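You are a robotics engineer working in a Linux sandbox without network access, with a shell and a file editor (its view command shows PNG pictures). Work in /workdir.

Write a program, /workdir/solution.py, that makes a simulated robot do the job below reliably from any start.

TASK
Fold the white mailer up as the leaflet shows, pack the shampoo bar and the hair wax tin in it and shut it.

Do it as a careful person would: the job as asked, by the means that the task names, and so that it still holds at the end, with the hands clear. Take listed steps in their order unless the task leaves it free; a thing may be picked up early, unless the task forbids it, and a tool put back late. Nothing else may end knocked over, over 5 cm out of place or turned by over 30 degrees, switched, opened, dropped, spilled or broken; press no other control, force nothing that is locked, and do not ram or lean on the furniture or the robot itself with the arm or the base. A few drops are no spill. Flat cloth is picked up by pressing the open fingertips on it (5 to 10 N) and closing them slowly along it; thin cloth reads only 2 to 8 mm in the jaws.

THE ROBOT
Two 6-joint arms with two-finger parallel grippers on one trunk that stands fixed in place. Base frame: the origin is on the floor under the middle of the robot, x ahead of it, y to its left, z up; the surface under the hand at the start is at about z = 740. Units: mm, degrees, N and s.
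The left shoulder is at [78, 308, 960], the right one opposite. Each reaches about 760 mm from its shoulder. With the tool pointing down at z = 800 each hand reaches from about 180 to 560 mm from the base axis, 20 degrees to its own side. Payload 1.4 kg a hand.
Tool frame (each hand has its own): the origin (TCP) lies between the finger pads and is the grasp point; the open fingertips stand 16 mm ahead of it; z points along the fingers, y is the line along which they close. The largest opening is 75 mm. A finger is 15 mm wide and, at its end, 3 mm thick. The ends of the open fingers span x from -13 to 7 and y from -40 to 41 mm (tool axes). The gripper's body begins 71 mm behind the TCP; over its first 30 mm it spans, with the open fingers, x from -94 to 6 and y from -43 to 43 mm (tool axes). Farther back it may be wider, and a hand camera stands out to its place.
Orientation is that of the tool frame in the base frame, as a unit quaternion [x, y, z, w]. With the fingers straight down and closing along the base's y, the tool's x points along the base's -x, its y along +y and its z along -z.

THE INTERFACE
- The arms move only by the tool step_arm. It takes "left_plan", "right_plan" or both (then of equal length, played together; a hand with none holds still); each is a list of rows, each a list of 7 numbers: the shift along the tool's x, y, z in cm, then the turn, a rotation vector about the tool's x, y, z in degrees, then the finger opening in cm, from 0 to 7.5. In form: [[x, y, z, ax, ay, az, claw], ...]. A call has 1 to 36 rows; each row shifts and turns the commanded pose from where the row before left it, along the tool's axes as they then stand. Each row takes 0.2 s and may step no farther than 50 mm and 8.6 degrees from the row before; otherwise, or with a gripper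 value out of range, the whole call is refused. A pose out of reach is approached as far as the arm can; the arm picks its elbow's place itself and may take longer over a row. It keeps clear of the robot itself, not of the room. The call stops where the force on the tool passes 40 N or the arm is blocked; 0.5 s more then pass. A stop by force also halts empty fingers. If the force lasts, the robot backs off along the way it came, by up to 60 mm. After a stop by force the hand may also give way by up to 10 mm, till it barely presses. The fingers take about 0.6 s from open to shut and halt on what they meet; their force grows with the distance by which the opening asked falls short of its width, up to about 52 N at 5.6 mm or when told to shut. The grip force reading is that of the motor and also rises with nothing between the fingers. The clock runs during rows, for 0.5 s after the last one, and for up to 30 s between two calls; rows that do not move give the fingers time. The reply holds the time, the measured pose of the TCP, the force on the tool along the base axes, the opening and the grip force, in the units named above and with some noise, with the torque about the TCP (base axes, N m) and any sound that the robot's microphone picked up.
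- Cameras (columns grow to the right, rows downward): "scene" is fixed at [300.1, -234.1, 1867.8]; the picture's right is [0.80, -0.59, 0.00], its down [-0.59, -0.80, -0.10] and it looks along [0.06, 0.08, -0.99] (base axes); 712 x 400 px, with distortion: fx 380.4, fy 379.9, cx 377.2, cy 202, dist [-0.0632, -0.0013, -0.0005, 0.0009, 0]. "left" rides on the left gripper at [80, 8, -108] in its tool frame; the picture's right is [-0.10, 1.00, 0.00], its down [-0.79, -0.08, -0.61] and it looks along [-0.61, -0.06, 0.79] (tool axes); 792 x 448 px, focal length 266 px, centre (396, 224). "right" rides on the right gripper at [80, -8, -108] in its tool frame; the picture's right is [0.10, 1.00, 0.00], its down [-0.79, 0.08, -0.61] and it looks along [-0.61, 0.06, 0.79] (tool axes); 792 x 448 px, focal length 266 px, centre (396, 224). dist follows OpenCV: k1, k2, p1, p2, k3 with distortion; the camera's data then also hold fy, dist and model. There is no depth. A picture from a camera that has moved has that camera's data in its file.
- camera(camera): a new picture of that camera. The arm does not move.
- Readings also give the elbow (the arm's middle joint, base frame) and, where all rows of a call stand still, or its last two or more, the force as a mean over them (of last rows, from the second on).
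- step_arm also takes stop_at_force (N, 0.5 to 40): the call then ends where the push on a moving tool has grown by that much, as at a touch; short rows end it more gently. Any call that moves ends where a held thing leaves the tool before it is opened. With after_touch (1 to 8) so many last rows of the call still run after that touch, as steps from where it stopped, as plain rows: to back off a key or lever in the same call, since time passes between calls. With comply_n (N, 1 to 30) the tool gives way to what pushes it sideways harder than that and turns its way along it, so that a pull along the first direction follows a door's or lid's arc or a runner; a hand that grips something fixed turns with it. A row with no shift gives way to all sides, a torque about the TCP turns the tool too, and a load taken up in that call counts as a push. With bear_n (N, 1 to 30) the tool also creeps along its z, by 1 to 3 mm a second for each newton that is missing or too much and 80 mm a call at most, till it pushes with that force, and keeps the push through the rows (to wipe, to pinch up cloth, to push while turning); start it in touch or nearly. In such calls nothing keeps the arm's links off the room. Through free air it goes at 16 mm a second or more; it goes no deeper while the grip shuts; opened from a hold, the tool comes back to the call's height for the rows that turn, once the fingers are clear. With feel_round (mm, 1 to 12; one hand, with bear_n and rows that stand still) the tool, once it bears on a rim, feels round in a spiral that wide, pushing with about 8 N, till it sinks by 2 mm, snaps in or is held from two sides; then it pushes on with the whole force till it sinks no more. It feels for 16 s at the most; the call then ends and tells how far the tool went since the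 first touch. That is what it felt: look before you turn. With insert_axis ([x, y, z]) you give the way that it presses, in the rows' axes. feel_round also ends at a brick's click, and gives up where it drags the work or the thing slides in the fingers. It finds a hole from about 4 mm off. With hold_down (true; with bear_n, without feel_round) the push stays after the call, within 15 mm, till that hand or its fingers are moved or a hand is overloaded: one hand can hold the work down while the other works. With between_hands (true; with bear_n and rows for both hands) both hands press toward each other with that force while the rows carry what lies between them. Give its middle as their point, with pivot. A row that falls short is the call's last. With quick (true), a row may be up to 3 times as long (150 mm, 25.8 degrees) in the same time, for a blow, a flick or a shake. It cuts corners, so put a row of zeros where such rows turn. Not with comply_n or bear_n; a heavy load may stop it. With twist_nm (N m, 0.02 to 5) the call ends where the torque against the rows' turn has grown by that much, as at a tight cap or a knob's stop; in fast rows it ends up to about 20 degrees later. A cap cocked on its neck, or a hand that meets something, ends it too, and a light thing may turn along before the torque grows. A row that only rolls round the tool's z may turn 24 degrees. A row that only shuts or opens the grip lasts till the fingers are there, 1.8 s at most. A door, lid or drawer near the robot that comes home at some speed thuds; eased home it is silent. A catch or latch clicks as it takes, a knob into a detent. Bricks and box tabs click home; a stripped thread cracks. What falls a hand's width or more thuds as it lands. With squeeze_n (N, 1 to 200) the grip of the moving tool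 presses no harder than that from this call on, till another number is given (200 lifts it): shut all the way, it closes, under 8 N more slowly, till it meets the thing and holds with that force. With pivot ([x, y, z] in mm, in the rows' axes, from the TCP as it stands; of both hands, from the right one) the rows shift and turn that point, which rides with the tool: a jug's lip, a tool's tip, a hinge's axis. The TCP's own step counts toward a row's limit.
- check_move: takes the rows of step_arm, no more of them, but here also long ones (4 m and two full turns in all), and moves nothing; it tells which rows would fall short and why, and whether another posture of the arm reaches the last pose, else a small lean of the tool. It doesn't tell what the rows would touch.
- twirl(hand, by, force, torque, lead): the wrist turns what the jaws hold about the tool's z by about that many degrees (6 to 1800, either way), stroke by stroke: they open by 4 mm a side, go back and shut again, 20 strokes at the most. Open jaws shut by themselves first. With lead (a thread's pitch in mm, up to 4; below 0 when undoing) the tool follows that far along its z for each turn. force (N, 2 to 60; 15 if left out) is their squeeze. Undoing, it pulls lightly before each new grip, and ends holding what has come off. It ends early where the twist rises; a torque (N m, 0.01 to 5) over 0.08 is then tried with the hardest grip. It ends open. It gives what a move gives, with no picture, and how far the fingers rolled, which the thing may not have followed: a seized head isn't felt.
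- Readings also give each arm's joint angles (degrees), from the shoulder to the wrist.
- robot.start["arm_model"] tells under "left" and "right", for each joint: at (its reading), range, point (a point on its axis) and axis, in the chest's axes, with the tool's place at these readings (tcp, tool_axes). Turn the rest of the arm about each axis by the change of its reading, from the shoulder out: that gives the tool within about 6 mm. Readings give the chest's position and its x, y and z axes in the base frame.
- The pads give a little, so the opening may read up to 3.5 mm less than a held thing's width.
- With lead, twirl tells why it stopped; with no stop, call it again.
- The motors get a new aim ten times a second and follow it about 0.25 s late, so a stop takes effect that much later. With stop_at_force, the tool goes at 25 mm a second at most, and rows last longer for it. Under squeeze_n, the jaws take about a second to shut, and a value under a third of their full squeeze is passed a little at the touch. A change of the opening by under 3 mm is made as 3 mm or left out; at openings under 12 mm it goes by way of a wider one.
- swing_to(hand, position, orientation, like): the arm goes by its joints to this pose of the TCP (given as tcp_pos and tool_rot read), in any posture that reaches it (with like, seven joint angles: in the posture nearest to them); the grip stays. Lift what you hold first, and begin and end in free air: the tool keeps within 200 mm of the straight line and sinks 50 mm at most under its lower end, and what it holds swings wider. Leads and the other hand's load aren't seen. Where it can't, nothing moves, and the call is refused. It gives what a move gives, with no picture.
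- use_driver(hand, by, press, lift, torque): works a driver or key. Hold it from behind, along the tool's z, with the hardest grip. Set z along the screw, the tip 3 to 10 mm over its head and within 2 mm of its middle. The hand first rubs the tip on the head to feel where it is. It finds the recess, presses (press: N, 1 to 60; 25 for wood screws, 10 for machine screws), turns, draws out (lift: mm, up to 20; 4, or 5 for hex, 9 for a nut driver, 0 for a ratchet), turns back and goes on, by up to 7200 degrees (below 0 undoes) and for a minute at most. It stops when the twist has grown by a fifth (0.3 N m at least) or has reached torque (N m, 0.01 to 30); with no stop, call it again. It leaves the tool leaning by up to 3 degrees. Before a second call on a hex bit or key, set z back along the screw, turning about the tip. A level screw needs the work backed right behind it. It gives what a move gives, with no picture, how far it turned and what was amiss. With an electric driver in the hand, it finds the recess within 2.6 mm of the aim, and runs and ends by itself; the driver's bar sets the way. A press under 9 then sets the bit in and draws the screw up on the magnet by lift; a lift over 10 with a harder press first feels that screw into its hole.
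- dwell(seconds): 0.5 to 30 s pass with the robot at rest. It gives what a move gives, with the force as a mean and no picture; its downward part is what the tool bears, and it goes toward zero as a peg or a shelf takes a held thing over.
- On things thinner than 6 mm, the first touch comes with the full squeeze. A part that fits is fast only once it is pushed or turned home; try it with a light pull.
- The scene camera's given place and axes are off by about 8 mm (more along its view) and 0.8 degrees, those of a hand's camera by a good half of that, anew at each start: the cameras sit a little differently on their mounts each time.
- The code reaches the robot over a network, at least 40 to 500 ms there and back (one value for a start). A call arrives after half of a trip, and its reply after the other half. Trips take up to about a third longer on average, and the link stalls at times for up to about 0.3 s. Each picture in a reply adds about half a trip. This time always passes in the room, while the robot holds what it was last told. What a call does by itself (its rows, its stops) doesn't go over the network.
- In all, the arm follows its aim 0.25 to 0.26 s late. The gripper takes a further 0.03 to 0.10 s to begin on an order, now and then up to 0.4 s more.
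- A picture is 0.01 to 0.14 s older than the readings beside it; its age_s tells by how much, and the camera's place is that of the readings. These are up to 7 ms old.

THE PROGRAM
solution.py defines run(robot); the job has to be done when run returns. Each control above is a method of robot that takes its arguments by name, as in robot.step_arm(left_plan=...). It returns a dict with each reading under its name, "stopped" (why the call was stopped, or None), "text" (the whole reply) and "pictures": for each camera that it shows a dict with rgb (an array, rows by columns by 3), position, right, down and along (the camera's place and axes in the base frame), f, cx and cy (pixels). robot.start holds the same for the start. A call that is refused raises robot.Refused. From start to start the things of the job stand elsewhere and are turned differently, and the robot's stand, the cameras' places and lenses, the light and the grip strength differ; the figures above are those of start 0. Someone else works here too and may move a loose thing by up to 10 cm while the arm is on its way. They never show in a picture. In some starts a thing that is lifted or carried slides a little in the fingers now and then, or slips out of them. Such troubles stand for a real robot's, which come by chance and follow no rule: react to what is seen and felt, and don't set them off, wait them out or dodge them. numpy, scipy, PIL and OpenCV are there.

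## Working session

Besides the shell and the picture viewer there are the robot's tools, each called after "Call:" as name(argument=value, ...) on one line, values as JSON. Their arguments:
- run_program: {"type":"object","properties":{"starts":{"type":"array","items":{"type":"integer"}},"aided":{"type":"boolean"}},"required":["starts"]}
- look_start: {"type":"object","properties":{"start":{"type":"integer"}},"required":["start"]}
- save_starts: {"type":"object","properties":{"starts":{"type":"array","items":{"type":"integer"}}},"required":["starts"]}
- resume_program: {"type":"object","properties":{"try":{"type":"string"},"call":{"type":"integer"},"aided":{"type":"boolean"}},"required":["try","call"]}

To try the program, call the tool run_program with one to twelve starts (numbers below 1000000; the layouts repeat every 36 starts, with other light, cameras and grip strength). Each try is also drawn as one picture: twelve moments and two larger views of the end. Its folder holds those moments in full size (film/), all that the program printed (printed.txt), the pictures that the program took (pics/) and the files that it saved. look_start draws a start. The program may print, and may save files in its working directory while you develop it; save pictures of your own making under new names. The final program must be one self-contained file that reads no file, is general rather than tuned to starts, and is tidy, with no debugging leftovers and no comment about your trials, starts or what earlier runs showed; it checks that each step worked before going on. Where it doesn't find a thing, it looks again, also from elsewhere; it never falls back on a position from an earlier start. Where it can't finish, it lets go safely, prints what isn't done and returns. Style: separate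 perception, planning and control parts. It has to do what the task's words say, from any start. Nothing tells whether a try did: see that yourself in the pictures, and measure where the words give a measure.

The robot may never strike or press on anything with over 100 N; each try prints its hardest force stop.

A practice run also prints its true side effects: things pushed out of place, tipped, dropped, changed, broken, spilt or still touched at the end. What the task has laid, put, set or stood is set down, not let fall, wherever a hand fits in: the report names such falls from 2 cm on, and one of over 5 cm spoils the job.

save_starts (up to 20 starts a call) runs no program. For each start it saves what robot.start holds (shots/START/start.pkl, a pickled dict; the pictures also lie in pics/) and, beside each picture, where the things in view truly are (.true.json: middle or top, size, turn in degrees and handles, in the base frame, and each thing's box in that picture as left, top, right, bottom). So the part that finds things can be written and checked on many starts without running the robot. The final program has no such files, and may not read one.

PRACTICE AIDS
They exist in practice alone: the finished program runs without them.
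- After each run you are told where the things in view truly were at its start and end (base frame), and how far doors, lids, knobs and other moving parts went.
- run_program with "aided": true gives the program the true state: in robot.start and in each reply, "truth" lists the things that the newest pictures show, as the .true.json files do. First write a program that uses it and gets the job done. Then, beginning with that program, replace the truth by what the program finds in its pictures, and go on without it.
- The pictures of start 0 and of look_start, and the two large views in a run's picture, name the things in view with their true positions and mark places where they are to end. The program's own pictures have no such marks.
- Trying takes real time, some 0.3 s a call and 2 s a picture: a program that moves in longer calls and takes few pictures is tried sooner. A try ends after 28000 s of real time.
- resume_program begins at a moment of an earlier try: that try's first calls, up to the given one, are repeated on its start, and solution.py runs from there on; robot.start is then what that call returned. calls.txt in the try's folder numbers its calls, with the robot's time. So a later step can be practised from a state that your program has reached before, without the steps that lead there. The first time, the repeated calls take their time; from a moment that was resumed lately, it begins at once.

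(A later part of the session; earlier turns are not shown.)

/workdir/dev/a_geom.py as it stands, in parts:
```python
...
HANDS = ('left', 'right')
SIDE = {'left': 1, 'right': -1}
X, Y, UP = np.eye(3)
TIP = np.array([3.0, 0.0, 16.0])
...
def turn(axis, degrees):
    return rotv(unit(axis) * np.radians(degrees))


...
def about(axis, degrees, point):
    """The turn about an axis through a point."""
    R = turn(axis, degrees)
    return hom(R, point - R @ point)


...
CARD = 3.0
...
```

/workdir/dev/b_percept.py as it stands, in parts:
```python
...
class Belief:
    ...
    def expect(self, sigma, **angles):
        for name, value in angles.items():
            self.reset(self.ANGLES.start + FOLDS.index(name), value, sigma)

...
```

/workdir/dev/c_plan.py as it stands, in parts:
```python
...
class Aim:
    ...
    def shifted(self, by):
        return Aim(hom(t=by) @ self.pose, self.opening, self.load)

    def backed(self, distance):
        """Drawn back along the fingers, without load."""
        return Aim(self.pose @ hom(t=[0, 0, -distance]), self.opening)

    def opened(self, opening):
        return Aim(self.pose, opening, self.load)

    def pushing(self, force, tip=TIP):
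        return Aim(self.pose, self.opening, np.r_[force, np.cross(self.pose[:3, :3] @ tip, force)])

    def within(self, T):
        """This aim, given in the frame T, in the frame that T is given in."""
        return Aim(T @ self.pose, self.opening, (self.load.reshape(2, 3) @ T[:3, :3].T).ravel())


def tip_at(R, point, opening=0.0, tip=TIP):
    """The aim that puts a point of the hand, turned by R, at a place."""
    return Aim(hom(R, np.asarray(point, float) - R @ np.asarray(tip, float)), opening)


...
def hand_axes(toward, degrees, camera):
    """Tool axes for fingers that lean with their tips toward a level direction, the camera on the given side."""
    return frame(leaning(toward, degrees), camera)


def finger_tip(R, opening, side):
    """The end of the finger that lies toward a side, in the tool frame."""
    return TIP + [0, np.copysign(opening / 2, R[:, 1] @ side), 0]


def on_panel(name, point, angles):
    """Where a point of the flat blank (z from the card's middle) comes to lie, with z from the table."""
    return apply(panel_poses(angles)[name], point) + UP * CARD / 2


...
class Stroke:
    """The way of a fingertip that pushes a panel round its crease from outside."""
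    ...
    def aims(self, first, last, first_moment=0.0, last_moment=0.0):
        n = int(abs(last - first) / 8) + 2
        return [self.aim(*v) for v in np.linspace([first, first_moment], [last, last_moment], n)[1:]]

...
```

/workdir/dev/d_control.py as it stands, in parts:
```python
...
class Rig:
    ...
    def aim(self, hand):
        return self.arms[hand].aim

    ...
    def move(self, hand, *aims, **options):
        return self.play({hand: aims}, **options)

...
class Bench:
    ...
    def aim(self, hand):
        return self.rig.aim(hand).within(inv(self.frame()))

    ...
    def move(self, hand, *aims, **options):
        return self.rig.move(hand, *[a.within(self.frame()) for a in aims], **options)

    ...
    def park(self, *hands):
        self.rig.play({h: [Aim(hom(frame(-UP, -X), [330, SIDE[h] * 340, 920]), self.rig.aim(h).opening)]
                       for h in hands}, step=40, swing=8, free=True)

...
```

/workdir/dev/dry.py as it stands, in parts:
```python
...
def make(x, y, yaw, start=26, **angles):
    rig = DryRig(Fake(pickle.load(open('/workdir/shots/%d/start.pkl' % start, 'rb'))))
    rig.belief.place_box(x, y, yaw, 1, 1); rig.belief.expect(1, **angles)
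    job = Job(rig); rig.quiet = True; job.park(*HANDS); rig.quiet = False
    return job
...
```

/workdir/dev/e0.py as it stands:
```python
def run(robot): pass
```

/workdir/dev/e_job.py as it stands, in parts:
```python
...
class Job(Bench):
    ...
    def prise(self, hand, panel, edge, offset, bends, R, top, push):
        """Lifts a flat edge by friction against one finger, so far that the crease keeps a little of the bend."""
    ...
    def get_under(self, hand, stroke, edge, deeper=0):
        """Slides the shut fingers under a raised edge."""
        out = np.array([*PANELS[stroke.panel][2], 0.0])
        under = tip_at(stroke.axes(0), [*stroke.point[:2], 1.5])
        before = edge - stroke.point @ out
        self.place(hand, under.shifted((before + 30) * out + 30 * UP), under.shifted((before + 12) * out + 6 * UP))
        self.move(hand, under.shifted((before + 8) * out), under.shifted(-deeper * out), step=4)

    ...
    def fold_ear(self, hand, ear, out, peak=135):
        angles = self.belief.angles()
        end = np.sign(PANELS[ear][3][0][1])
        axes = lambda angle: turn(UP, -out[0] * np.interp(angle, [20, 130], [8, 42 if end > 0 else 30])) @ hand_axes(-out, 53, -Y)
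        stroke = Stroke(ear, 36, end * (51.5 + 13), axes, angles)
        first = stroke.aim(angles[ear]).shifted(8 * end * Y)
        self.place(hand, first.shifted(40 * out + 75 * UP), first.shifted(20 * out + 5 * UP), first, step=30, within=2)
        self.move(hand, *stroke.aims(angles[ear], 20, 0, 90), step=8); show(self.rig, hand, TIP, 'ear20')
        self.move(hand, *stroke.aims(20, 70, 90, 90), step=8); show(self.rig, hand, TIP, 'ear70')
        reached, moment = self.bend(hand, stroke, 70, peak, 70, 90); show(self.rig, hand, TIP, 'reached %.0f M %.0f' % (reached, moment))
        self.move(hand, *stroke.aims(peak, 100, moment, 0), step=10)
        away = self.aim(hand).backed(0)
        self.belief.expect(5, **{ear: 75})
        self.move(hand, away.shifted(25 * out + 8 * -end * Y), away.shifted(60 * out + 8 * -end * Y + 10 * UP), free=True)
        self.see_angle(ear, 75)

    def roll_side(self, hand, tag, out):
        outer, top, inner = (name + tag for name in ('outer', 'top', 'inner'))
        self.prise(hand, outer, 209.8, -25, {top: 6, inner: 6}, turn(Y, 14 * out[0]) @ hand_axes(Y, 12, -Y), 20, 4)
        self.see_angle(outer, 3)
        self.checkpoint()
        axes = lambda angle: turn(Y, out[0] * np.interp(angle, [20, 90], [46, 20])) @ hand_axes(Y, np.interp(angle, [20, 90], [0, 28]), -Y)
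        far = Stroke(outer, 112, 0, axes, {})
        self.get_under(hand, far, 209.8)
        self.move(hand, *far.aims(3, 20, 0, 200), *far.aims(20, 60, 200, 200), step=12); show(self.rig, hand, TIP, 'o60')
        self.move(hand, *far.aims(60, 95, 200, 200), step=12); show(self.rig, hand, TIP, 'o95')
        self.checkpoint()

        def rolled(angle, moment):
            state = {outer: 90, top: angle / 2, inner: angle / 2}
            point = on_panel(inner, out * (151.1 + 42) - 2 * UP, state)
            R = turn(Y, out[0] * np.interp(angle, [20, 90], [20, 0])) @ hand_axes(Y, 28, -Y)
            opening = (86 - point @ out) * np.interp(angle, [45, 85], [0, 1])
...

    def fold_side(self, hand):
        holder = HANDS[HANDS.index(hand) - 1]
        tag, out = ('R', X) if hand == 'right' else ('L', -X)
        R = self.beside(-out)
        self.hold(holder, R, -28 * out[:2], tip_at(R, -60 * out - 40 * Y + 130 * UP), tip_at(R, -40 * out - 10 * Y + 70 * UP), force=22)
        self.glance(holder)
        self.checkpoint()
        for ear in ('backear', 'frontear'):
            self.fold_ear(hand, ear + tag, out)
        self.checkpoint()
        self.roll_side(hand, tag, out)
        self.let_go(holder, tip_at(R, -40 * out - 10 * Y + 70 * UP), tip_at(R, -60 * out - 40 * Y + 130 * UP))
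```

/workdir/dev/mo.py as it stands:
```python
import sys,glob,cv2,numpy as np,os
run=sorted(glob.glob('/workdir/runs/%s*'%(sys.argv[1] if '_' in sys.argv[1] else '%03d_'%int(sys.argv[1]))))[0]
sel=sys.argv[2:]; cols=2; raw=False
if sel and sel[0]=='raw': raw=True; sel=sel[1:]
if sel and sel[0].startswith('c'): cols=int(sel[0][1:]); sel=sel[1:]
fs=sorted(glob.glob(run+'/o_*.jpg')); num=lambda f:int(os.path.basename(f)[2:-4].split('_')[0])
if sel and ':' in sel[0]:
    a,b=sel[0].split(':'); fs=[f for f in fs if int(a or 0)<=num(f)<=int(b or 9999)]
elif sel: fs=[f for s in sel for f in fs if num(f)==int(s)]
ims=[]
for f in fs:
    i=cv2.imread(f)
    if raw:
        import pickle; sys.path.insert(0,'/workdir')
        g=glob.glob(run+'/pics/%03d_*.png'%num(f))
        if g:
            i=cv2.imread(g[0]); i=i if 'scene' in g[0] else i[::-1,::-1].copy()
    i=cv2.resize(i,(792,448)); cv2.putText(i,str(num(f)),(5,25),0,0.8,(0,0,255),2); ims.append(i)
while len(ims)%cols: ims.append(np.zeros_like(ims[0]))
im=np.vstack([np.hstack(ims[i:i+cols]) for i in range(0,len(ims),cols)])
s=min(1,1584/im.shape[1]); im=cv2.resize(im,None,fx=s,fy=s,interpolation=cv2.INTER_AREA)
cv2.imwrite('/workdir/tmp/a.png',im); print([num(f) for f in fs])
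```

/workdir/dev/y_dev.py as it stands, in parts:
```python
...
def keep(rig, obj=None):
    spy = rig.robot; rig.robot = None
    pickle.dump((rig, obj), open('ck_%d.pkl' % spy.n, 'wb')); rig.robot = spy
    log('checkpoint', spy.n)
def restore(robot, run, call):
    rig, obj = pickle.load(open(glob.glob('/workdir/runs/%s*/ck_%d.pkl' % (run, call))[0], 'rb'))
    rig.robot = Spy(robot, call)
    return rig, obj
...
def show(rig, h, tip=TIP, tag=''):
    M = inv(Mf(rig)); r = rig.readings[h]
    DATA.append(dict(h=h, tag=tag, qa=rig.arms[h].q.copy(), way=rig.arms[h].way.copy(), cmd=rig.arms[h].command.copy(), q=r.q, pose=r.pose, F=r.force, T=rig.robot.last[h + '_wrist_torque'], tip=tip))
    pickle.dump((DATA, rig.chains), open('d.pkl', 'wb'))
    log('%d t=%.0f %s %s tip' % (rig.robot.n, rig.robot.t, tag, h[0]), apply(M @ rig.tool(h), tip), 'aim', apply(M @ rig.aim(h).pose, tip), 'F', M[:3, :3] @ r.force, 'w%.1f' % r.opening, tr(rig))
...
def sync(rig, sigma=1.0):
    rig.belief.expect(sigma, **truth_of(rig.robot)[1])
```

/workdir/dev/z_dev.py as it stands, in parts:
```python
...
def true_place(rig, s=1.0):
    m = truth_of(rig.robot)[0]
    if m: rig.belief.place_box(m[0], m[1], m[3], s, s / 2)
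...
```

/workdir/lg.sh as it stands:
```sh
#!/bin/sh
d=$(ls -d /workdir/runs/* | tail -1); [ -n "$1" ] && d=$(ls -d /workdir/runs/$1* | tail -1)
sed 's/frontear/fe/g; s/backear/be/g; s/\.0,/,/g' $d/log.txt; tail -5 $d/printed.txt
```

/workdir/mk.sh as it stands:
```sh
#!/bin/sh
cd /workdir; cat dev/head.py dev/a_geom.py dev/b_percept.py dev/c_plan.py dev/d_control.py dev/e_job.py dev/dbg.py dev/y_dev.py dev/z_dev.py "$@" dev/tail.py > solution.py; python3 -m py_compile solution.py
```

```bash
cd /workdir; ./lg.sh | cut -c1-130; python3 dev/mo.py 40
```

```text
178 t=299 above r tip [217.  -31.1   9.3] aim [216.8 -30.   10. ] F [-0.9  2.6 -0.6] w70.3 T[412, -1, 741, -91, 0] front=74 back=7
179 t=300 z1 r tip [216.6 -32.2   0.9] aim [215.8 -30.    1. ] F [ 0.6 -0.3  1.2] w70.3 T[412, -1, 741, -91, 0] front=74 back=77 f
180 t=301 down3 r tip [216.9 -32.4  -0.1] aim [215.8 -30.   -0. ] F [ 0.7 -1.7  6.6] w69.9 T[412, -1, 741, -91, 0] front=74 back=7
  glance 181 T[412, -1, 741, -91, 0] front=74 back=77 feL=-9 beL=-8 feR=70 beR=68 lid=7
182 t=303 in2 r tip [214.6 -31.9   0.5] aim [209.8 -30.   -0. ] F [4.7 2.7 5.5] w70.3 T[412, -1, 741, -91, 0] front=74 back=77 feL
183 t=304 in4 r tip [206.5 -30.7   1. ] aim [209.8 -30.   -0. ] F [ 4.8 -4.1  2.2] w70.7 T[413, -1, 741, -91, 0] front=74 back=77 
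  glance 184 T[413, -1, 741, -91, 0] front=74 back=77 feL=-9 feR=70 beL=-8 beR=68 lid=7
188 t=310 above r tip [216.9 -30.4  10.1] aim [216.8 -30.   10. ] F [ 1.2 -0.4 -1.3] w70.3 T[413, -1, 741, -91, 0] front=74 back=7
189 t=312 z1 r tip [215.1 -28.7   2.3] aim [215.8 -30.    1. ] F [0.5 0.5 0.9] w70.3 T[413, -1, 741, -91, 0] front=74 back=77 feL=
190 t=313 down3 r tip [214.8 -30.3  -0.1] aim [215.8 -30.    0. ] F [ 1.  -2.   4.6] w70.3 T[413, -1, 741, -91, 0] front=74 back=7
  glance 191 T[413, -1, 741, -91, 0] front=74 back=77 feL=-9 beL=-8 feR=70 beR=68 lid=7
192 t=315 in2 r tip [208.7 -31.6   0.3] aim [209.8 -30.    0. ] F [ 3.  -1.4  3.4] w70.3 T[413, -1, 741, -91, 0] front=74 back=77 
193 t=316 in4 r tip [206.6 -31.3   0.4] aim [209.8 -30.    0. ] F [ 4.1 -2.8  2.2] w70.7 T[413, -1, 741, -91, 0] front=74 back=77 
  glance 194 T[413, -1, 741, -91, 0] front=74 back=77 feL=-9 feR=70 beL=-8 beR=68 lid=7
197 t=321 above r tip [217.2 -29.6  10.3] aim [216.8 -30.   10. ] F [ 0.2 -1.7  0.6] w70.3 T[413, -1, 741, -91, 0] front=74 back=7
198 t=323 z1 r tip [215.3 -28.2   0.9] aim [215.8 -30.    1. ] F [ 0.7 -1.   1.4] w70.3 T[413, -1, 741, -91, 0] front=74 back=77 o
199 t=324 down3 r tip [215.5 -29.   -0.5] aim [215.8 -30.   -0. ] F [ 1.1 -2.9  2.8] w70.3 T[413, -1, 741, -91, 0] front=74 back=7
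  glance 200 T[413, -1, 741, -91, 0] front=74 back=77 outerR=1 feL=-9 beL=-8 feR=70 beR=68 lid=7
201 t=325 in2 r tip [207.1 -28.6  -0.5] aim [209.8 -30.   -0. ] F [ 2.7 -1.7  3.7] w70.3 T[413, -1, 741, -91, 0] front=74 outerR=1
202 t=326 in4 r tip [206.1 -28.1  -0.1] aim [209.8 -30.   -0. ] F [2.5 1.5 1. ] w70.7 T[413, -1, 741, -91, 0] front=74 outerR=1 ba
  glance 203 T[413, -1, 741, -91, 0] front=74 outerR=1 back=77 feL=-9 feR=70 beL=-8 beR=68 lid=7
[181, 184, 191, 194, 200, 203]
```

View /workdir/tmp/a.png

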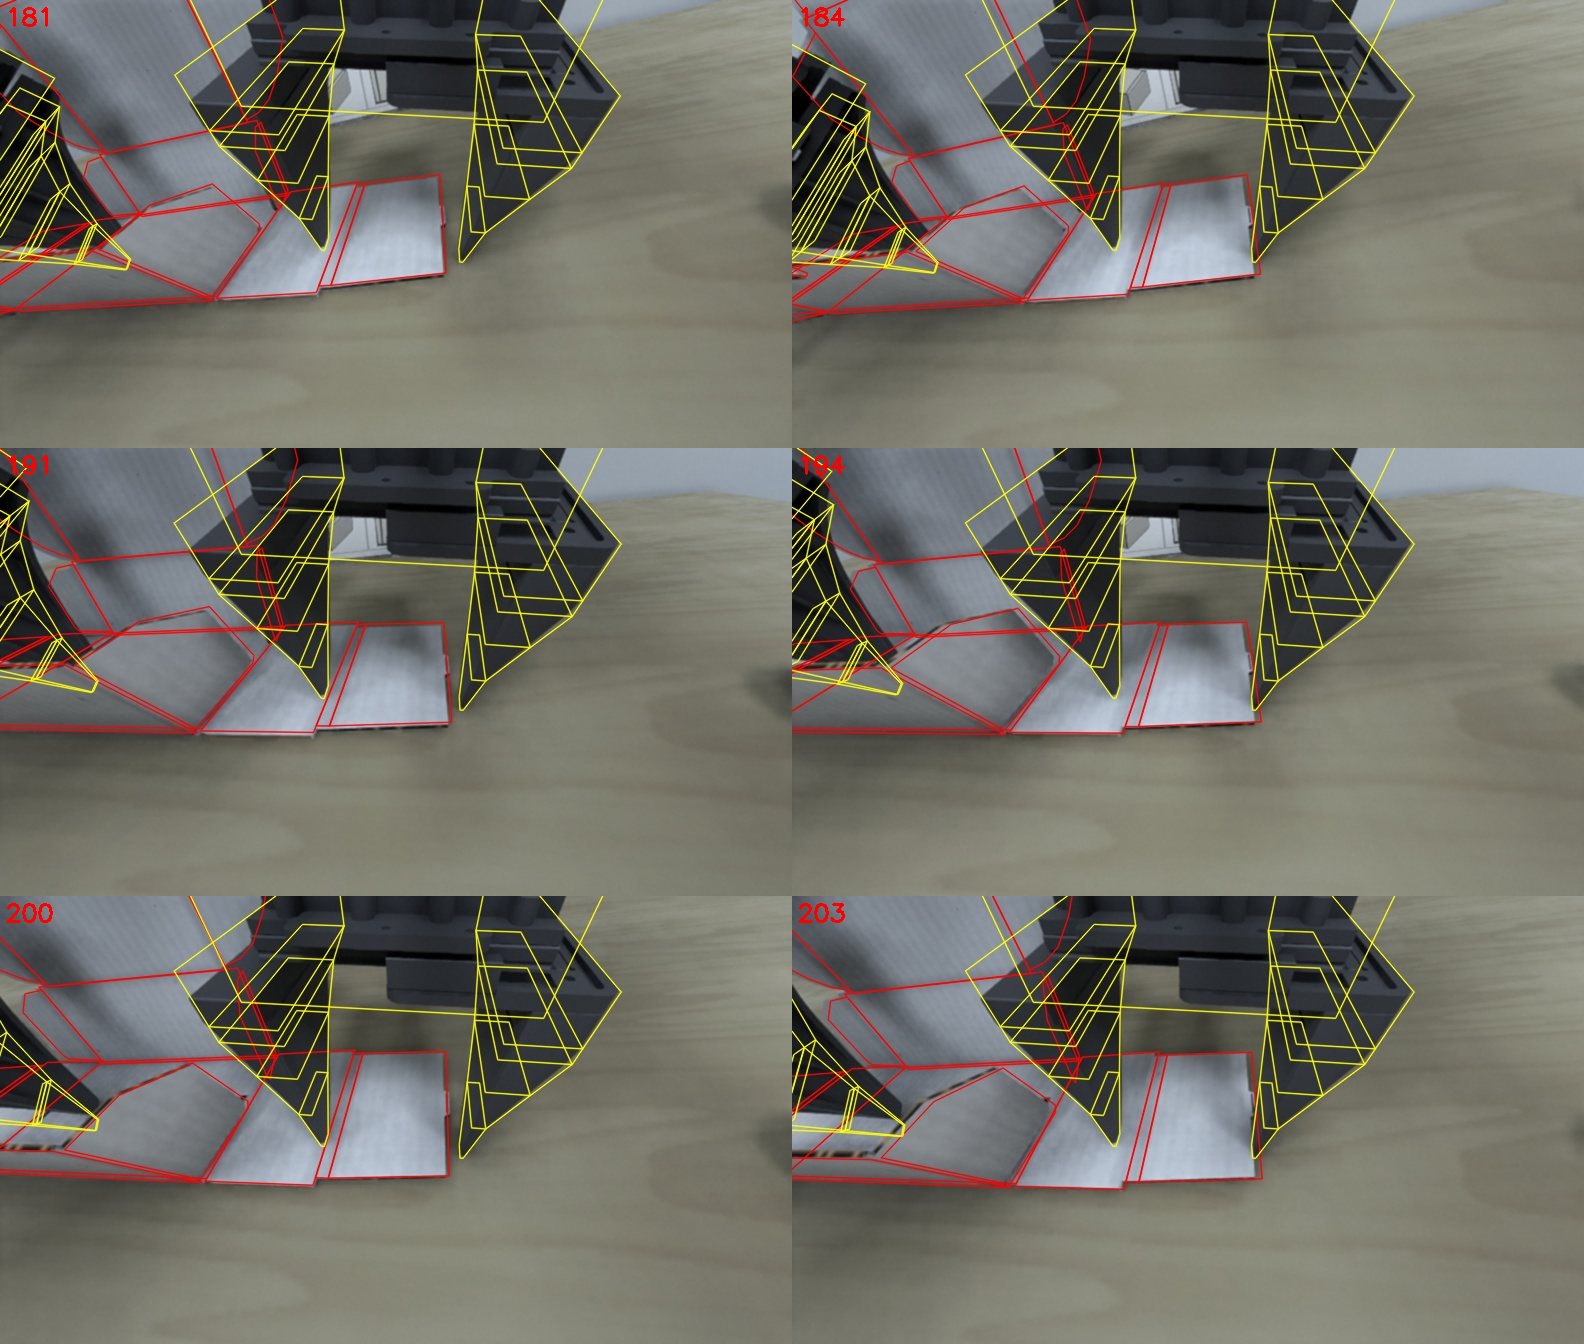

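```bash
cd /workdir; cat > dev/e8.py <<'E'
def run(robot):
    rig, _ = restore(robot, '039', 174)
    job = Job(rig); sync(rig); true_place(rig); hand='right'; out=X
    for lo, lf, P, n in ((14, 12, 4, 3), (7, 12, 4, 3), (7, 0, 4, 3), (7, 0, 6, 3), (7, 0, 4, 1), (2, 0, 4, 3), (20, 0, 4, 3), (7, 6, 6, 3), (7, 12, 6, 3), (7, 0, 3, 3)):
        R = turn(Y, lo) @ hand_axes(Y, lf, -Y)
        tip = finger_tip(R, 70, out)
        at = tip_at(R, [209.8, -30, 0], 70, tip)
        job.place(hand, at.shifted(20 * out + 20 * UP), at.shifted(7 * out + 10 * UP))
        job.move(hand, at.shifted(6 * out + UP), at.shifted(6 * out).pushing(-3 * UP, tip), at.pushing(-2 * out - 3 * UP, tip), at.pushing(-P * out - 2 * UP, tip), step=3)
        path = []
        for u in np.linspace(0, 1, n + 1)[1:]:
            state = dict(outerR=6 * u, topR=3 * u, innerR=3 * u)
            place = on_panel('innerR', [209.8, -30, -1.5], state)
            path.append(tip_at(turn(Y, -0.7 * 12 * u) @ R, place, 70, tip).pushing(-P * out + 0.7 * u * UP, tip))
        job.move(hand, *path, step=30); show(rig, hand, tip, str((lo, lf, P, n)))
        job.move(hand, at.shifted(6 * UP), at.shifted(20 * out + 15 * UP), step=10)
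E
./mk.sh dev/e8.py
```

```text
(no output)
```

Call:
resume_program(try="039_start26", call=174, aided=true)

```text
start 26: the program ran to its end; ended at 382 s after 50 calls; force stops 0; side effects: order box is still touched; picture: runs/041_start26/film.png
truly, at the start (base frame, mm): white mailer middle [343.0, -45.0, 741.0], turned -167.0 degrees; shampoo bar middle [443.0, 338.0, 750.0], turned 104.0 degrees; white mailer inside top [344.0, -49.0, 743.0], turned -167.0 degrees; hair wax tin middle [366.0, -389.0, 749.0], turned 51.0 degrees; white mailer front wall middle [325.0, 35.0, 741.0], turned to 0.0 degrees (shut 90.0, open 0.0); white mailer left front ear middle [425.0, 56.0, 741.0], turned to -0.0 degrees (shut 90.0, open 0.0); white mailer right front ear middle [225.0, 12.0, 741.0], turned to -0.0 degrees (shut 90.0, open 0.0); white mailer lid middle [378.0, -203.0, 741.0], turned to -0.0 degrees (shut 90.0, open 0.0); white mailer right lid wing middle [286.0, -224.0, 741.0], turned to 0.0 degrees (shut 90.0, open 0.0); white mailer tuck flap middle [395.0, -278.0, 741.0], turned to -0.0 degrees (shut 90.0, open 0.0); white mailer back wall middle [361.0, -125.0, 741.0], turned to -0.0 degrees (shut 90.0, open 0.0); white mailer right back ear middle [260.0, -146.0, 741.0], turned to 0.0 degrees (shut 90.0, open 0.0); white mailer left outer wall middle [454.0, -20.0, 741.0], turned to -0.0 degrees (shut 90.0, open 0.0); white mailer right outer wall middle [232.0, -69.0, 741.0], turned to -0.0 degrees (shut 90.0, open 0.0); white mailer left lid wing middle [470.0, -183.0, 741.0], turned to 0.0 degrees (shut 90.0, open 0.0); white mailer left wall top middle [487.0, -13.0, 741.0], turned to -0.0 degrees (shut 90.0, open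 0.0)
truly, at the end (base frame, mm): white mailer middle [413.0, -1.0, 741.0], turned -91.0 degrees; shampoo bar middle [443.0, 338.0, 750.0], turned 104.0 degrees; white mailer inside top [417.0, -1.0, 743.0], turned -91.0 degrees; hair wax tin middle [366.0, -389.0, 749.0], turned 51.0 degrees; white mailer right inner wall middle [410.0, -182.0, 744.0], turned to 1.2 degrees (shut 90.0, open 0.0); white mailer front wall middle [353.0, 0.0, 771.0], turned to 74.3 degrees (shut 90.0, open 0.0); white mailer right wall top middle [411.0, -149.0, 742.0], turned to 1.1 degrees (shut 90.0, open 0.0); white mailer back wall middle [472.0, -2.0, 771.0], turned to 76.6 degrees (shut 90.0, open 0.0); white mailer left outer wall middle [415.0, 113.0, 742.0], turned to 0.4 degrees (shut 90.0, open 0.0); white mailer left front ear middle [352.0, 102.0, 769.0], turned to -8.9 degrees (shut 90.0, open 0.0); white mailer right outer wall middle [411.0, -115.0, 742.0], turned to 0.5 degrees (shut 90.0, open 0.0); white mailer left back ear middle [476.0, 100.0, 769.0], turned to -8.0 degrees (shut 90.0, open 0.0); white mailer right front ear middle [373.0, -88.0, 775.0], turned to 69.6 degrees (shut 90.0, open 0.0); white mailer left wall top middle [415.0, 147.0, 742.0], turned to 0.0 degrees (shut 90.0, open 0.0); white mailer lid middle [484.0, -2.0, 850.0], turned to 6.8 degrees (shut 90.0, open 0.0); white mailer right back ear middle [450.0, -90.0, 775.0], turned to 67.5 degrees (shut 90.0, open 0.0)
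truly, parts that move: white mailer front wall turns from 90 (shut) to 0 (open) degrees: 0 at the start, 0 to 74.3 on the way, 74.3 at the end; white mailer left front ear turns from 90 (shut) to 0 (open) degrees: -0 at the start, -8.9 to -0 on the way, -8.9 at the end; white mailer right front ear turns from 90 (shut) to 0 (open) degrees: -0 at the start, -0 to 69.6 on the way, 69.6 at the end; white mailer lid turns from 90 (shut) to 0 (open) degrees: -0 at the start, -0 to 6.8 on the way, 6.8 at the end; white mailer right lid wing turns from 90 (shut) to 0 (open) degrees: 0 at the start, 0 to 0 on the way, -0 at the end; white mailer tuck flap turns from 90 (shut) to 0 (open) degrees: -0 at the start, -0 to -0 on the way, -0 at the end; white mailer back wall turns from 90 (shut) to 0 (open) degrees: -0 at the start, -0 to 77.1 on the way, 76.6 at the end; white mailer right back ear turns from 90 (shut) to 0 (open) degrees: 0 at the start, 0 to 67.5 on the way, 67.5 at the end
```

```bash
cd /workdir; ./lg.sh | sed -E 's/ (fe|be)[LR]=[-0-9]*//g; s/ (front|back|lid)=[-0-9]*//g'
```

```text
178 t=301 (14, 12, 4, 3) r tip [205.  -31.1  20.6] aim [208.4 -30.   19.7] F [ 2.3  1.1 -3.3] w70.7 T[412, -1, 741, -91, 0] innerR=4 topR=4 outerR=5
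183 t=310 (7, 12, 4, 3) r tip [205.3 -31.7  18.2] aim [208.4 -30.   19.7] F [ 3.4  0.8 -1.2] w70.7 T[413, -1, 741, -91, 0] innerR=4 topR=4 outerR=5
188 t=318 (7, 0, 4, 3) r tip [204.  -30.3  20.5] aim [208.4 -30.   19.7] F [ 4.9 -3.5 -0.1] w70.7 T[413, -1, 741, -91, 0] innerR=5 topR=5 outerR=6
192 t=326 (7, 0, 6, 3) r tip [203.5 -30.1  19.3] aim [208.4 -30.   19.7] F [ 5.9 -2.2  0.6] w70.7 T[413, -1, 741, -91, 0] innerR=6 topR=7 outerR=4
196 t=333 (7, 0, 4, 1) r tip [205.  -29.8  17.8] aim [208.4 -30.   19.7] F [ 3.8 -0.7 -2. ] w70.7 T[413, -1, 741, -91, 0] innerR=4 topR=4 outerR=6
200 t=341 (2, 0, 4, 3) r tip [204.8 -28.7  20.5] aim [208.4 -30.   19.7] F [ 5.2 -2.5 -0.2] w70.7 T[413, -1, 741, -91, 0] innerR=4 topR=5 outerR=6
205 t=350 (20, 0, 4, 3) r tip [204.  -29.8  20. ] aim [208.4 -30.   19.7] F [ 5.9 -6.5  0.5] w70.7 T[413, -1, 741, -91, 0] innerR=4 topR=5 outerR=6
210 t=359 (7, 6, 6, 3) r tip [203.6 -30.2  20.5] aim [208.4 -30.   19.7] F [ 6.2 -2.  -1.2] w70.7 T[413, -1, 741, -91, 0] innerR=6 topR=6 outerR=5
217 t=371 (7, 12, 6, 3) r tip [204.3 -32.1  19.7] aim [208.4 -30.   19.7] F [ 5.3 -1.5 -1. ] w70.7 T[413, -1, 741, -91, 0] innerR=6 topR=6 outerR=4
223 t=380 (7, 0, 3, 3) r tip [205.2 -30.8  18.8] aim [208.4 -30.   19.7] F [ 3.8  0.1 -1. ] w70.7 T[413, -1, 741, -91, 0] innerR=4 topR=4 outerR=6
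```

```bash
cd /workdir; python3 - <<'E'
s=open('dev/e_job.py').read()
a=s.index("        self.prise(hand, outer, 209.8"); b=s.index("        axes = lambda angle: turn(Y, out[0] * np.interp(angle, [20, 90], [46, 20]))")
s=s[:a]+s[b:]
s=s.replace("def roll_side(self, hand, tag, out):","def roll_side(self, hand, holder, tag, out):")
s=s.replace("""        self.get_under(hand, far, 209.8)
""","""        pressed = self.aim(holder)
        eased = pressed.backed(0)
        self.move(holder, eased, *[eased.within(about(-X, a, [0, 53, 0])) for a in (7, 14)], step=8); show(self.rig, holder, TIP, 'tipped')
        self.glance(hand)
        self.get_under(hand, far, 209.8); show(self.rig, hand, TIP, 'under')
        self.move(holder, eased.within(about(-X, 7, [0, 53, 0])), eased, pressed, step=8); show(self.rig, holder, TIP, 'down')
        self.glance(hand)
""")
s=s.replace("far = Stroke(outer, 112, 0, axes, {})","far = Stroke(outer, 112, -8, axes, {})")
a=s.index("    def fold_side")
s=s[:a]+'''    def take_front(self, hand):
        """Takes the front wall between the fingers, near the hand's own end of it, and stands it upright."""
        s, angles = -SIDE[hand], self.belief.angles()
        upright = tip_at(hand_axes(-s * X, 28, s * X), [s * 48, -51.5, 33], 30)
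        grip = upright.within(about(X, 90 - angles['front'], np.array([0, -51.5, CARD / 2])))
        self.place(hand, grip.backed(40).shifted(30 * UP), grip.backed(40), grip, step=30, within=2)
        self.move(hand, grip.opened(0), squeeze_n=30, rest=4)
        self.move(hand, upright.opened(0))
        self.belief.expect(2, front=90)
        return upright.opened(0)

    def release(self, hand):
        eased = self.aim(hand).backed(0)
        self.move(hand, eased, eased.opened(30), rest=2)
        self.move(hand, eased.opened(30).backed(45), eased.opened(30).backed(45).shifted(40 * UP), free=True)

    def fold_side(self, hand):
        holder = HANDS[HANDS.index(hand) - 1]
        tag, out = ('R', X) if hand == 'right' else ('L', -X)
        grip = self.take_front(holder); show(self.rig, holder, TIP, 'pinched')
        self.move(holder, grip.pushing(-18 * UP)); show(self.rig, holder, TIP, 'pressed')
        self.glance(holder)
        self.checkpoint()
        for ear in ('backear', 'frontear'):
            self.fold_ear(hand, ear + tag, out)
        self.checkpoint()
        self.roll_side(hand, holder, tag, out)
        self.release(holder)
'''
open('dev/e_job.py','w').write(s)
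E
./mk.sh dev/e0.py; cat > tmp/d2.py <<'E'
exec(open('/workdir/dev/dry.py').read())
job = make(410,0,-90,back=83,lid=6,front=85,backearL=-8,backearR=-8,frontearL=-8,frontearR=-8)
job.rig.robot.last={'text':''}
job.fold_side('right')
job.belief.expect(1, outerR=90,topR=90,innerR=90,backearR=90,frontearR=90); job.park(*HANDS); job.fold_side('left')
E
python3 tmp/d2.py; cat > dev/e7.py <<'E'
def run(robot):
    rig, _ = restore(robot, '039', 146)
    job = Job(rig); sync(rig); true_place(rig)
    job.fold_side('right')
    job.park(*HANDS); job.see_angle('front', 85)
    keep(rig)
E
./mk.sh dev/e7.py
```

```text
fold_side/take_front:1129 margin 60 l j3@0 | l:f1-front -5@0
fold_side/roll_side:1092 margin 43 l j4@2 | l:rod-tuck -12@2
fold_side/roll_side:1095 margin 56 l j4@0 | l:rod-tuck 3@0
fold_side/roll_side:1113 margin 64 r j4@1 | HANDS f3-f4 2@1
fold_side/roll_side:1113 margin 65 r j3@1 | HANDS f3-f4 2@0
fold_side/roll_side:1113 margin 63 r j3@1 | r:f1-outerR 1@1 r:f1-topR 1@1
fold_side/roll_side:1113 margin 62 r j3@1 | r:f1-frontearR -5@1 r:f1-outerR 1@1 r:f1-topR 1@0
fold_side/roll_side:1117 margin 61 r j3@0 | r:f1-frontearR -5@0 r:f1-backearR 6@0
fold_side/take_front:1127 margin 28 r j4@0 | r:f1-topR 6@2 r:f1-innerR 6@2
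fold_side/take_front:1128 margin 60 r j3@0 | r:f1-topR 6@0 r:f1-innerR 6@0
fold_side/take_front:1129 margin 60 r j3@0 | r:f1-topR 6@0 r:f1-innerR 6@0
<module>/fold_side:1142 margin 57 r j3@0 | r:f1-topR 6@0 r:f1-innerR 6@0
fold_side/fold_ear:1077 margin 36 l j5@3 | r:f1-topR 6@0 r:f1-innerR 6@0
fold_side/fold_ear:1078 margin 36 l j5@0 | r:f1-topR 6@0 r:f1-innerR 6@0
fold_ear/bend:924      margin 41 l j3@7 | r:f1-topR 6@0 r:f1-innerR 6@0
fold_side/fold_ear:1080 margin 41 l j3@0 | r:f1-topR 6@0 r:f1-innerR 6@0
fold_side/fold_ear:1077 margin 37 l j5@0 | r:f1-topR 6@0 r:f1-innerR 6@0
fold_side/fold_ear:1078 margin 38 l j5@0 | r:f1-topR 6@0 r:f1-innerR 6@0
fold_ear/bend:924      margin 36 l j3@8 | r:f1-topR 6@0 r:f1-innerR 6@0
fold_side/fold_ear:1080 margin 37 l j3@0 | r:f1-topR 6@0 r:f1-innerR 6@0
fold_side/roll_side:1092 margin 43 r j4@2 | r:rod-tuck -1@2 r:f1-topR 6@0 r:f1-innerR 6@0
fold_side/roll_side:1095 margin 56 r j4@0 | r:f1-topR 6@1 r:f1-innerR 6@1
fold_side/roll_side:1097 margin 41 l j5@2 | r:f1-topR 6@0 r:f1-innerR 6@0
fold_side/roll_side:1098 margin 53 l j3@3 | r:f1-topR 6@0 r:f1-innerR 6@0
fold_side/roll_side:1113 margin 58 l j3@0 | r:f1-topR 6@0 r:f1-innerR 6@0
fold_side/roll_side:1113 margin 64 l j4@1 | HANDS f4-f3 2@1 r:f1-topR 6@0 r:f1-innerR 6@0
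fold_side/roll_side:1113 margin 65 l j3@1 | HANDS f4-f4 2@0 r:f1-topR 6@0 r:f1-innerR 6@0
fold_side/roll_side:1113 margin 63 l j3@1 | l:f1-outerL 1@1 l:f1-topL 1@1 r:f1-topR 6@0 r:f1-innerR 6@0
fold_side/roll_side:1113 margin 62 l j3@1 | l:f1-frontearL -5@1 l:f1-outerL 1@0 l:f1-topL 1@0 r:f1-topR 6@0 r:f1-innerR 6@0
fold_side/roll_side:1117 margin 61 l j3@0 | l:f1-frontearL -5@0 l:f1-backearL 6@0
fold_side/release:1135 margin 60 r j3@0 | r:f1-topR 6@1 r:f1-innerR 6@1
```

Call:
resume_program(try="039_start26", call=146, aided=true)

```text
start 26: the program ran to its end; ended at 342 s after 61 calls; force stops 0; side effects: none; picture: runs/042_start26/film.png
truly, at the start (base frame, mm): white mailer middle [343.0, -45.0, 741.0], turned -167.0 degrees; shampoo bar middle [443.0, 338.0, 750.0], turned 104.0 degrees; white mailer inside top [344.0, -49.0, 743.0], turned -167.0 degrees; hair wax tin middle [366.0, -389.0, 749.0], turned 51.0 degrees; white mailer front wall middle [325.0, 35.0, 741.0], turned to 0.0 degrees (shut 90.0, open 0.0); white mailer left front ear middle [425.0, 56.0, 741.0], turned to -0.0 degrees (shut 90.0, open 0.0); white mailer right front ear middle [225.0, 12.0, 741.0], turned to -0.0 degrees (shut 90.0, open 0.0); white mailer lid middle [378.0, -203.0, 741.0], turned to -0.0 degrees (shut 90.0, open 0.0); white mailer right lid wing middle [286.0, -224.0, 741.0], turned to 0.0 degrees (shut 90.0, open 0.0); white mailer tuck flap middle [395.0, -278.0, 741.0], turned to -0.0 degrees (shut 90.0, open 0.0); white mailer back wall middle [361.0, -125.0, 741.0], turned to -0.0 degrees (shut 90.0, open 0.0); white mailer right back ear middle [260.0, -146.0, 741.0], turned to 0.0 degrees (shut 90.0, open 0.0); white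 mailer left outer wall middle [454.0, -20.0, 741.0], turned to -0.0 degrees (shut 90.0, open 0.0); white mailer right outer wall middle [232.0, -69.0, 741.0], turned to -0.0 degrees (shut 90.0, open 0.0); white mailer left lid wing middle [470.0, -183.0, 741.0], turned to 0.0 degrees (shut 90.0, open 0.0); white mailer left wall top middle [487.0, -13.0, 741.0], turned to -0.0 degrees (shut 90.0, open 0.0)
truly, at the end (base frame, mm): white mailer middle [412.0, 2.0, 742.0], turned -90.0 degrees; shampoo bar middle [443.0, 338.0, 750.0], turned 104.0 degrees; white mailer inside top [416.0, 2.0, 743.0], turned -90.0 degrees; hair wax tin middle [366.0, -389.0, 749.0], turned 51.0 degrees; white mailer right inner wall middle [412.0, -177.0, 753.0], turned to -0.8 degrees (shut 90.0, open 0.0); white mailer left inner wall middle [412.0, 183.0, 742.0], turned to -0.0 degrees (shut 90.0, open 0.0); white mailer left wall top middle [412.0, 150.0, 742.0], turned to 0.0 degrees (shut 90.0, open 0.0); white mailer right wall top middle [412.0, -146.0, 743.0], turned to 18.7 degrees (shut 90.0, open 0.0); white mailer left front ear middle [355.0, 104.0, 770.0], turned to -8.9 degrees (shut 90.0, open 0.0); white mailer right front ear middle [356.0, -101.0, 770.0], turned to -5.6 degrees (shut 90.0, open 0.0); white mailer left outer wall middle [412.0, 116.0, 742.0], turned to 0.4 degrees (shut 90.0, open 0.0); white mailer left lid wing middle [489.0, 96.0, 849.0], turned to -0.0 degrees (shut 90.0, open 0.0); white mailer right outer wall middle [412.0, -112.0, 742.0], turned to -0.0 degrees (shut 90.0, open 0.0); white mailer right lid wing middle [489.0, -93.0, 849.0], turned to -0.0 degrees (shut 90.0, open 0.0); white mailer left back ear middle [475.0, 104.0,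 768.0], turned to -8.0 degrees (shut 90.0, open 0.0); white mailer right back ear middle [452.0, -87.0, 775.0], turned to 68.1 degrees (shut 90.0, open 0.0)
truly, parts that move: white mailer front wall turns from 90 (shut) to 0 (open) degrees: 0 at the start, 0 to 90.3 on the way, 85.1 at the end; white mailer left front ear turns from 90 (shut) to 0 (open) degrees: -0 at the start, -8.9 to -0 on the way, -8.9 at the end; white mailer right front ear turns from 90 (shut) to 0 (open) degrees: -0 at the start, -22.4 to 7.1 on the way, -5.6 at the end; white mailer lid turns from 90 (shut) to 0 (open) degrees: -0 at the start, -0 to 6.8 on the way, 6.7 at the end; white mailer right lid wing turns from 90 (shut) to 0 (open) degrees: 0 at the start, 0 to 0 on the way, -0 at the end; white mailer tuck flap turns from 90 (shut) to 0 (open) degrees: -0 at the start, -0 to 0.1 on the way, 0.1 at the end; white mailer back wall turns from 90 (shut) to 0 (open) degrees: -0 at the start, -0 to 82.3 on the way, 73.5 at the end; white mailer right back ear turns from 90 (shut) to 0 (open) degrees: 0 at the start, -8 to 133.5 on the way, 68.1 at the end
```

```bash
cd /workdir; ./lg.sh | sed -E 's/ (fe|be)L=[-0-9]*//g; s/ (lid)=[-0-9]*//g'; grep -i -n "click\|sound\|hear" runs/042*/texts.txt | head
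```

```text
150 t=257 pinched l tip [-46.2 -51.2  32.4] aim [-48.  -51.5  33. ] F [-2.  -6.2  1.6] w2.7 T[414, -2, 742, -91, 1] front=89 back=81 feR=-9 beR=-8
151 t=260 pressed l tip [-49.1 -52.2  29.7] aim [-48.  -51.5  33. ] F [ 0.  -0.3 17.6] w2.7 T[413, -1, 742, -91, 0] front=90 back=81 feR=-9 beR=-8
  glance 152 T[413, -1, 742, -91, 0] front=90 back=81 feR=-9 beR=-8
checkpoint 152
155 t=267 ear20 r tip [113.2  40.2  16.5] aim [114.9  44.2  15.9] F [ 1.3  4.9 -3. ] w0.0 T[413, -1, 742, -91, 0] beR=27 front=90 feR=-9 back=82
156 t=269 ear70 r tip [90.9 17.6 20.9] aim [95.1 21.2 19.6] F [ 1.2  3.5 -3.1] w0.0 T[413, -1, 742, -91, 0] beR=76 front=90 feR=-9 back=82
157 t=272 reached 138 M 70 r tip [56.2 28.9 21. ] aim [56.7 26.4 18.8] F [ 2.4 -0.3  4.5] w0.0 T[413, -1, 742, -91, 0] beR=134 front=90 back=75 feR=-9
  see 162 beR 68.2 T[413, -1, 742, -91, 0] front=90 beR=68 feR=-9 back=74
167 t=284 ear20 r tip [120.3 -27.9  14.5] aim [114.9 -42.1  14.5] F [ 2.1 -2.6  1.6] w0.0 T[414, -1, 742, -91, 0] feR=7 front=90 beR=68 back=74
168 t=286 ear70 r tip [ 90.7 -15.3  19.3] aim [ 95.1 -18.7  14.6] F [-0.4  2.4  0.1] w0.0 T[414, -1, 742, -91, 0] feR=7 front=90 beR=68 back=74
169 t=288 reached 143 M 70 r tip [ 54.6 -28.6  14.2] aim [ 56.7 -24.   14.6] F [ 1.9  4.1 -4.1] w0.0 T[414, -1, 742, -91, 0] feR=-22 front=90 beR=68 back=74
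  see 174 feR -5.6 T[414, -1, 742, -91, 0] front=90 feR=-6 beR=68 back=74
checkpoint 174
175 t=296 tipped l tip [-45.5 -43.7  57.1] aim [-48.  -42.4  57.8] F [-3.5 -7.9  1.9] w2.7 T[414, -3, 755, -91, 15] front=89 feR=-6 beR=68 back=74
  glance 176 T[414, -3, 755, -91, 15] front=89 feR=-6 beR=68 back=74
181 t=305 under r tip [199.5  -5.3   1.4] aim [195.2  -8.    1.5] F [ 2.7  1.6 -0.8] w0.0 T[414, 3, 755, -91, 14] front=90 outerR=1 back=74 feR=-6 beR=68
182 t=309 down l tip [-54.4 -56.4  30.1] aim [-48.  -53.5  33. ] F [-1.8  1.4 16.1] w2.7 T[412, 3, 742, -90, 0] innerR=2 front=90 topR=2 outerR=3 back=74 feR=-6 beR=68
  glance 183 T[412, 3, 742, -90, 0] innerR=2 front=90 topR=2 outerR=3 back=74 feR=-6 beR=68
184 t=313 o60 r tip [133.8  -6.2 103.7] aim [141.8  -8.   97. ] F [-0.4  3.  -0.2] w0.0 T[412, 3, 742, -90, 0] front=90 feR=-6 beR=68 innerR=-1 topR=19 back=74
185 t=316 o95 r tip [ 67.9  -8.8 115.4] aim [ 76.4  -8.  113.3] F [ 2.6 -2.6  0.4] w0.0 T[412, 3, 742, -90, 0] front=90 beR=68 feR=-6 back=74
checkpoint 185
186 t=318 roll 45 r tip [41.9 -9.2 92.3] aim [ 52.3   0.  100. ] F [ 2.7 -2.4 -1.3] w0.0 T[412, 3, 742, -90, 0] front=90 beR=68 feR=-6 back=74
  glance 187 T[412, 3, 742, -90, 0] front=90 beR=68 feR=-6 back=74
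188 t=320 roll 90 r tip [ 48.4 -15.1  51.2] aim [36.4  0.  69.4] F [ 3.4 -2.4  1.7] w49.8 T[412, 3, 742, -90, 0] front=90 feR=-6 beR=68 topR=19 back=74 innerR=-1
  glance 189 T[412, 3, 742, -90, 0] front=90 feR=-6 beR=68 topR=19 back=74 innerR=-1
190 t=322 roll 120 r tip [ 55.8 -10.   35.6] aim [39.9  0.  46.7] F [ 0.1 -0.   1. ] w46.7 T[412, 3, 742, -90, 0] feR=-6 front=90 beR=68 topR=19 innerR=-1 back=74
  glance 191 T[412, 3, 742, -90, 0] feR=-6 front=90 beR=68 topR=19 innerR=-1 back=74
192 t=324 roll 150 r tip [55.6  0.9 28. ] aim [53.9  0.  29. ] F [-1.9  2.  -0.6] w31.5 T[412, 3, 742, -90, 0] beR=68 front=90 feR=-6 topR=19 back=74 innerR=-1
  glance 193 T[412, 3, 742, -90, 0] beR=68 front=90 feR=-6 topR=19 back=74 innerR=-1
194 t=325 roll 165 r tip [63.1  0.7 23.4] aim [63.7  0.  23.4] F [-0.  -0.3  2.1] w23.6 T[412, 3, 742, -90, 0] beR=68 front=90 feR=-6 topR=19 back=74 innerR=-1
  glance 195 T[412, 3, 742, -90, 0] beR=68 front=90 feR=-6 topR=19 back=74 innerR=-1
196 t=328 shut r tip [81.1 -0.2 15.9] aim [80.  0. 18.] F [-1.8  1.  -0.6] w0.0 T[412, 3, 742, -90, 0] beR=68 feR=-6 front=90 topR=19 innerR=-1 back=74
th: 0.0
right_grasp_force: 0.1
right_joint angles: [37.8, 32, 0, 115.2, 6.4, 107.1, 31.9]
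right_elbow: [186.1, -202.1, 1184.1]
right joints allow a turn about the tool's z of: [80, -150.0]
chest position: [-0.1, 0.1, 959.9]
chest axes: [[1, 0, 0.0002], [0, 1, 0.0], [-0.0002, 0, 1.0]]
  see 201 innerR -0.8 T[412, 3, 742, -90, 0] front=90 feR=-6 beR=68 topR=19 back=74 innerR=-1
  see 207 front 85.0 T[412, 2, 742, -90, 0] innerR=-1 topR=19 feR=-6 beR=68
checkpoint 207
```

```bash
cd /workdir; python3 - <<'E'
s=open('dev/e_job.py').read()
s=s.replace("stroke = Stroke(ear, 36, end * (51.5 + 13), axes, angles)","stroke = Stroke(ear, 28, end * (51.5 + 9), axes, angles)")
s=s.replace("first = stroke.aim(angles[ear]).shifted(8 * end * Y)","first = stroke.aim(angles[ear]).shifted((8 if end > 0 else -18) * Y)")
s=s.replace("stroke.aims(angles[ear], 20, 0, 90)","stroke.aims(angles[ear], 20, 0, 40)").replace("stroke.aims(20, 70, 90, 90)","stroke.aims(20, 70, 40, 55)").replace("70, peak, 70, 90)","70, peak, 55, 55)")
s=s.replace("np.interp(angle, [20, 90], [46, 20])","np.interp(angle, [20, 90], [55, 20])").replace("for a in (7, 14)], step=8)","for a in (9, 18)], step=8)").replace("about(-X, 7, [0, 53, 0])","about(-X, 9, [0, 53, 0])")
s=s.replace("far = Stroke(outer, 112, -8, axes, {})","far = Stroke(outer, 108, -12, axes, {})")
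open('dev/e_job.py','w').write(s)
E
./mk.sh dev/e0.py; sed -i '$d' tmp/d2.py; python3 tmp/d2.py; ./mk.sh dev/e7.py
```

```text
fold_side/take_front:1129 margin 60 l j3@0 | l:f1-front -5@0
fold_side/fold_ear:1076 margin 26 r j4@0 | r:f1-backearR -3@2
fold_side/fold_ear:1077 margin 36 r j5@3 | r:f0-backearR -4@0 r:f1-backearR -1@3
fold_side/fold_ear:1077 margin 38 r j5@0 | r:f0-frontearR -4@2
fold_ear/bend:924      margin 35 r j3@8 | r:f1-front 5@8
fold_side/roll_side:1092 margin 36 l j4@2 | l:rod-tuck -11@2
fold_side/roll_side:1095 margin 53 l j4@0 | l:rod-tuck -3@0
fold_side/roll_side:1097 margin 32 r j5@2 | r:f0-innerR -4@6
fold_side/roll_side:1113 margin 64 r j4@1 | HANDS f3-f4 2@1
fold_side/roll_side:1113 margin 65 r j3@1 | HANDS f3-f4 2@0
fold_side/roll_side:1113 margin 63 r j3@1 | r:f1-outerR 1@1 r:f1-topR 1@1
fold_side/roll_side:1113 margin 62 r j3@1 | r:f1-frontearR -5@1 r:f1-outerR 1@1 r:f1-topR 1@0
fold_side/roll_side:1117 margin 61 r j3@0 | r:f1-frontearR -5@0 r:f1-backearR 6@0
```

Call:
resume_program(try="039_start26", call=146, aided=true)

```text
start 26: the program ran to its end; ended at 341 s after 59 calls; force stops 0; side effects: none; picture: runs/043_start26/film.png
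truly, at the start (base frame, mm): white mailer middle [343.0, -45.0, 741.0], turned -167.0 degrees; shampoo bar middle [443.0, 338.0, 750.0], turned 104.0 degrees; white mailer inside top [344.0, -49.0, 743.0], turned -167.0 degrees; hair wax tin middle [366.0, -389.0, 749.0], turned 51.0 degrees; white mailer front wall middle [325.0, 35.0, 741.0], turned to 0.0 degrees (shut 90.0, open 0.0); white mailer left front ear middle [425.0, 56.0, 741.0], turned to -0.0 degrees (shut 90.0, open 0.0); white mailer right front ear middle [225.0, 12.0, 741.0], turned to -0.0 degrees (shut 90.0, open 0.0); white mailer lid middle [378.0, -203.0, 741.0], turned to -0.0 degrees (shut 90.0, open 0.0); white mailer right lid wing middle [286.0, -224.0, 741.0], turned to 0.0 degrees (shut 90.0, open 0.0); white mailer tuck flap middle [395.0, -278.0, 741.0], turned to -0.0 degrees (shut 90.0, open 0.0); white mailer back wall middle [361.0, -125.0, 741.0], turned to -0.0 degrees (shut 90.0, open 0.0); white mailer right back ear middle [260.0, -146.0, 741.0], turned to 0.0 degrees (shut 90.0, open 0.0); white mailer left outer wall middle [454.0, -20.0, 741.0], turned to -0.0 degrees (shut 90.0, open 0.0); white mailer right outer wall middle [232.0, -69.0, 741.0], turned to -0.0 degrees (shut 90.0, open 0.0); white mailer left lid wing middle [470.0, -183.0, 741.0], turned to 0.0 degrees (shut 90.0, open 0.0); white mailer left wall top middle [487.0, -13.0, 741.0], turned to -0.0 degrees (shut 90.0, open 0.0)
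truly, at the end (base frame, mm): white mailer middle [412.0, 3.0, 741.0], turned -90.0 degrees; shampoo bar middle [443.0, 338.0, 750.0], turned 104.0 degrees; white mailer inside top [416.0, 3.0, 743.0], turned -90.0 degrees; hair wax tin middle [366.0, -389.0, 749.0], turned 51.0 degrees; white mailer right inner wall middle [412.0, -176.0, 753.0], turned to -1.2 degrees (shut 90.0, open 0.0); white mailer left inner wall middle [413.0, 183.0, 742.0], turned to -0.0 degrees (shut 90.0, open 0.0); white mailer left wall top middle [413.0, 150.0, 742.0], turned to 0.0 degrees (shut 90.0, open 0.0); white mailer right wall top middle [412.0, -145.0, 743.0], turned to 19.1 degrees (shut 90.0, open 0.0); white mailer left front ear middle [355.0, 105.0, 770.0], turned to -8.9 degrees (shut 90.0, open 0.0); white mailer left outer wall middle [413.0, 117.0, 742.0], turned to 0.2 degrees (shut 90.0, open 0.0); white mailer right front ear middle [380.0, -85.0, 772.0], turned to 71.0 degrees (shut 90.0, open 0.0); white mailer left lid wing middle [488.0, 97.0, 850.0], turned to -0.0 degrees (shut 90.0, open 0.0); white mailer right outer wall middle [412.0, -111.0, 742.0], turned to 0.1 degrees (shut 90.0, open 0.0); white mailer right lid wing middle [487.0, -92.0, 850.0], turned to -0.0 degrees (shut 90.0, open 0.0); white mailer left back ear middle [475.0, 105.0, 769.0], turned to -8.0 degrees (shut 90.0, open 0.0); white mailer right back ear middle [451.0, -86.0, 775.0], turned to 68.0 degrees (shut 90.0, open 0.0)
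truly, parts that move: white mailer front wall turns from 90 (shut) to 0 (open) degrees: 0 at the start, 0 to 92.5 on the way, 85.2 at the end; white mailer left front ear turns from 90 (shut) to 0 (open) degrees: -0 at the start, -8.9 to -0 on the way, -8.9 at the end; white mailer right front ear turns from 90 (shut) to 0 (open) degrees: -0 at the start, -8.9 to 138.5 on the way, 71 at the end; white mailer lid turns from 90 (shut) to 0 (open) degrees: -0 at the start, -0 to 6.8 on the way, 6.8 at the end; white mailer right lid wing turns from 90 (shut) to 0 (open) degrees: 0 at the start, 0 to 0 on the way, -0 at the end; white mailer tuck flap turns from 90 (shut) to 0 (open) degrees: -0 at the start, -0 to 0.1 on the way, 0.1 at the end; white mailer back wall turns from 90 (shut) to 0 (open) degrees: -0 at the start, -0 to 83.2 on the way, 74.6 at the end; white mailer right back ear turns from 90 (shut) to 0 (open) degrees: 0 at the start, -8 to 133.2 on the way, 68 at the end
```

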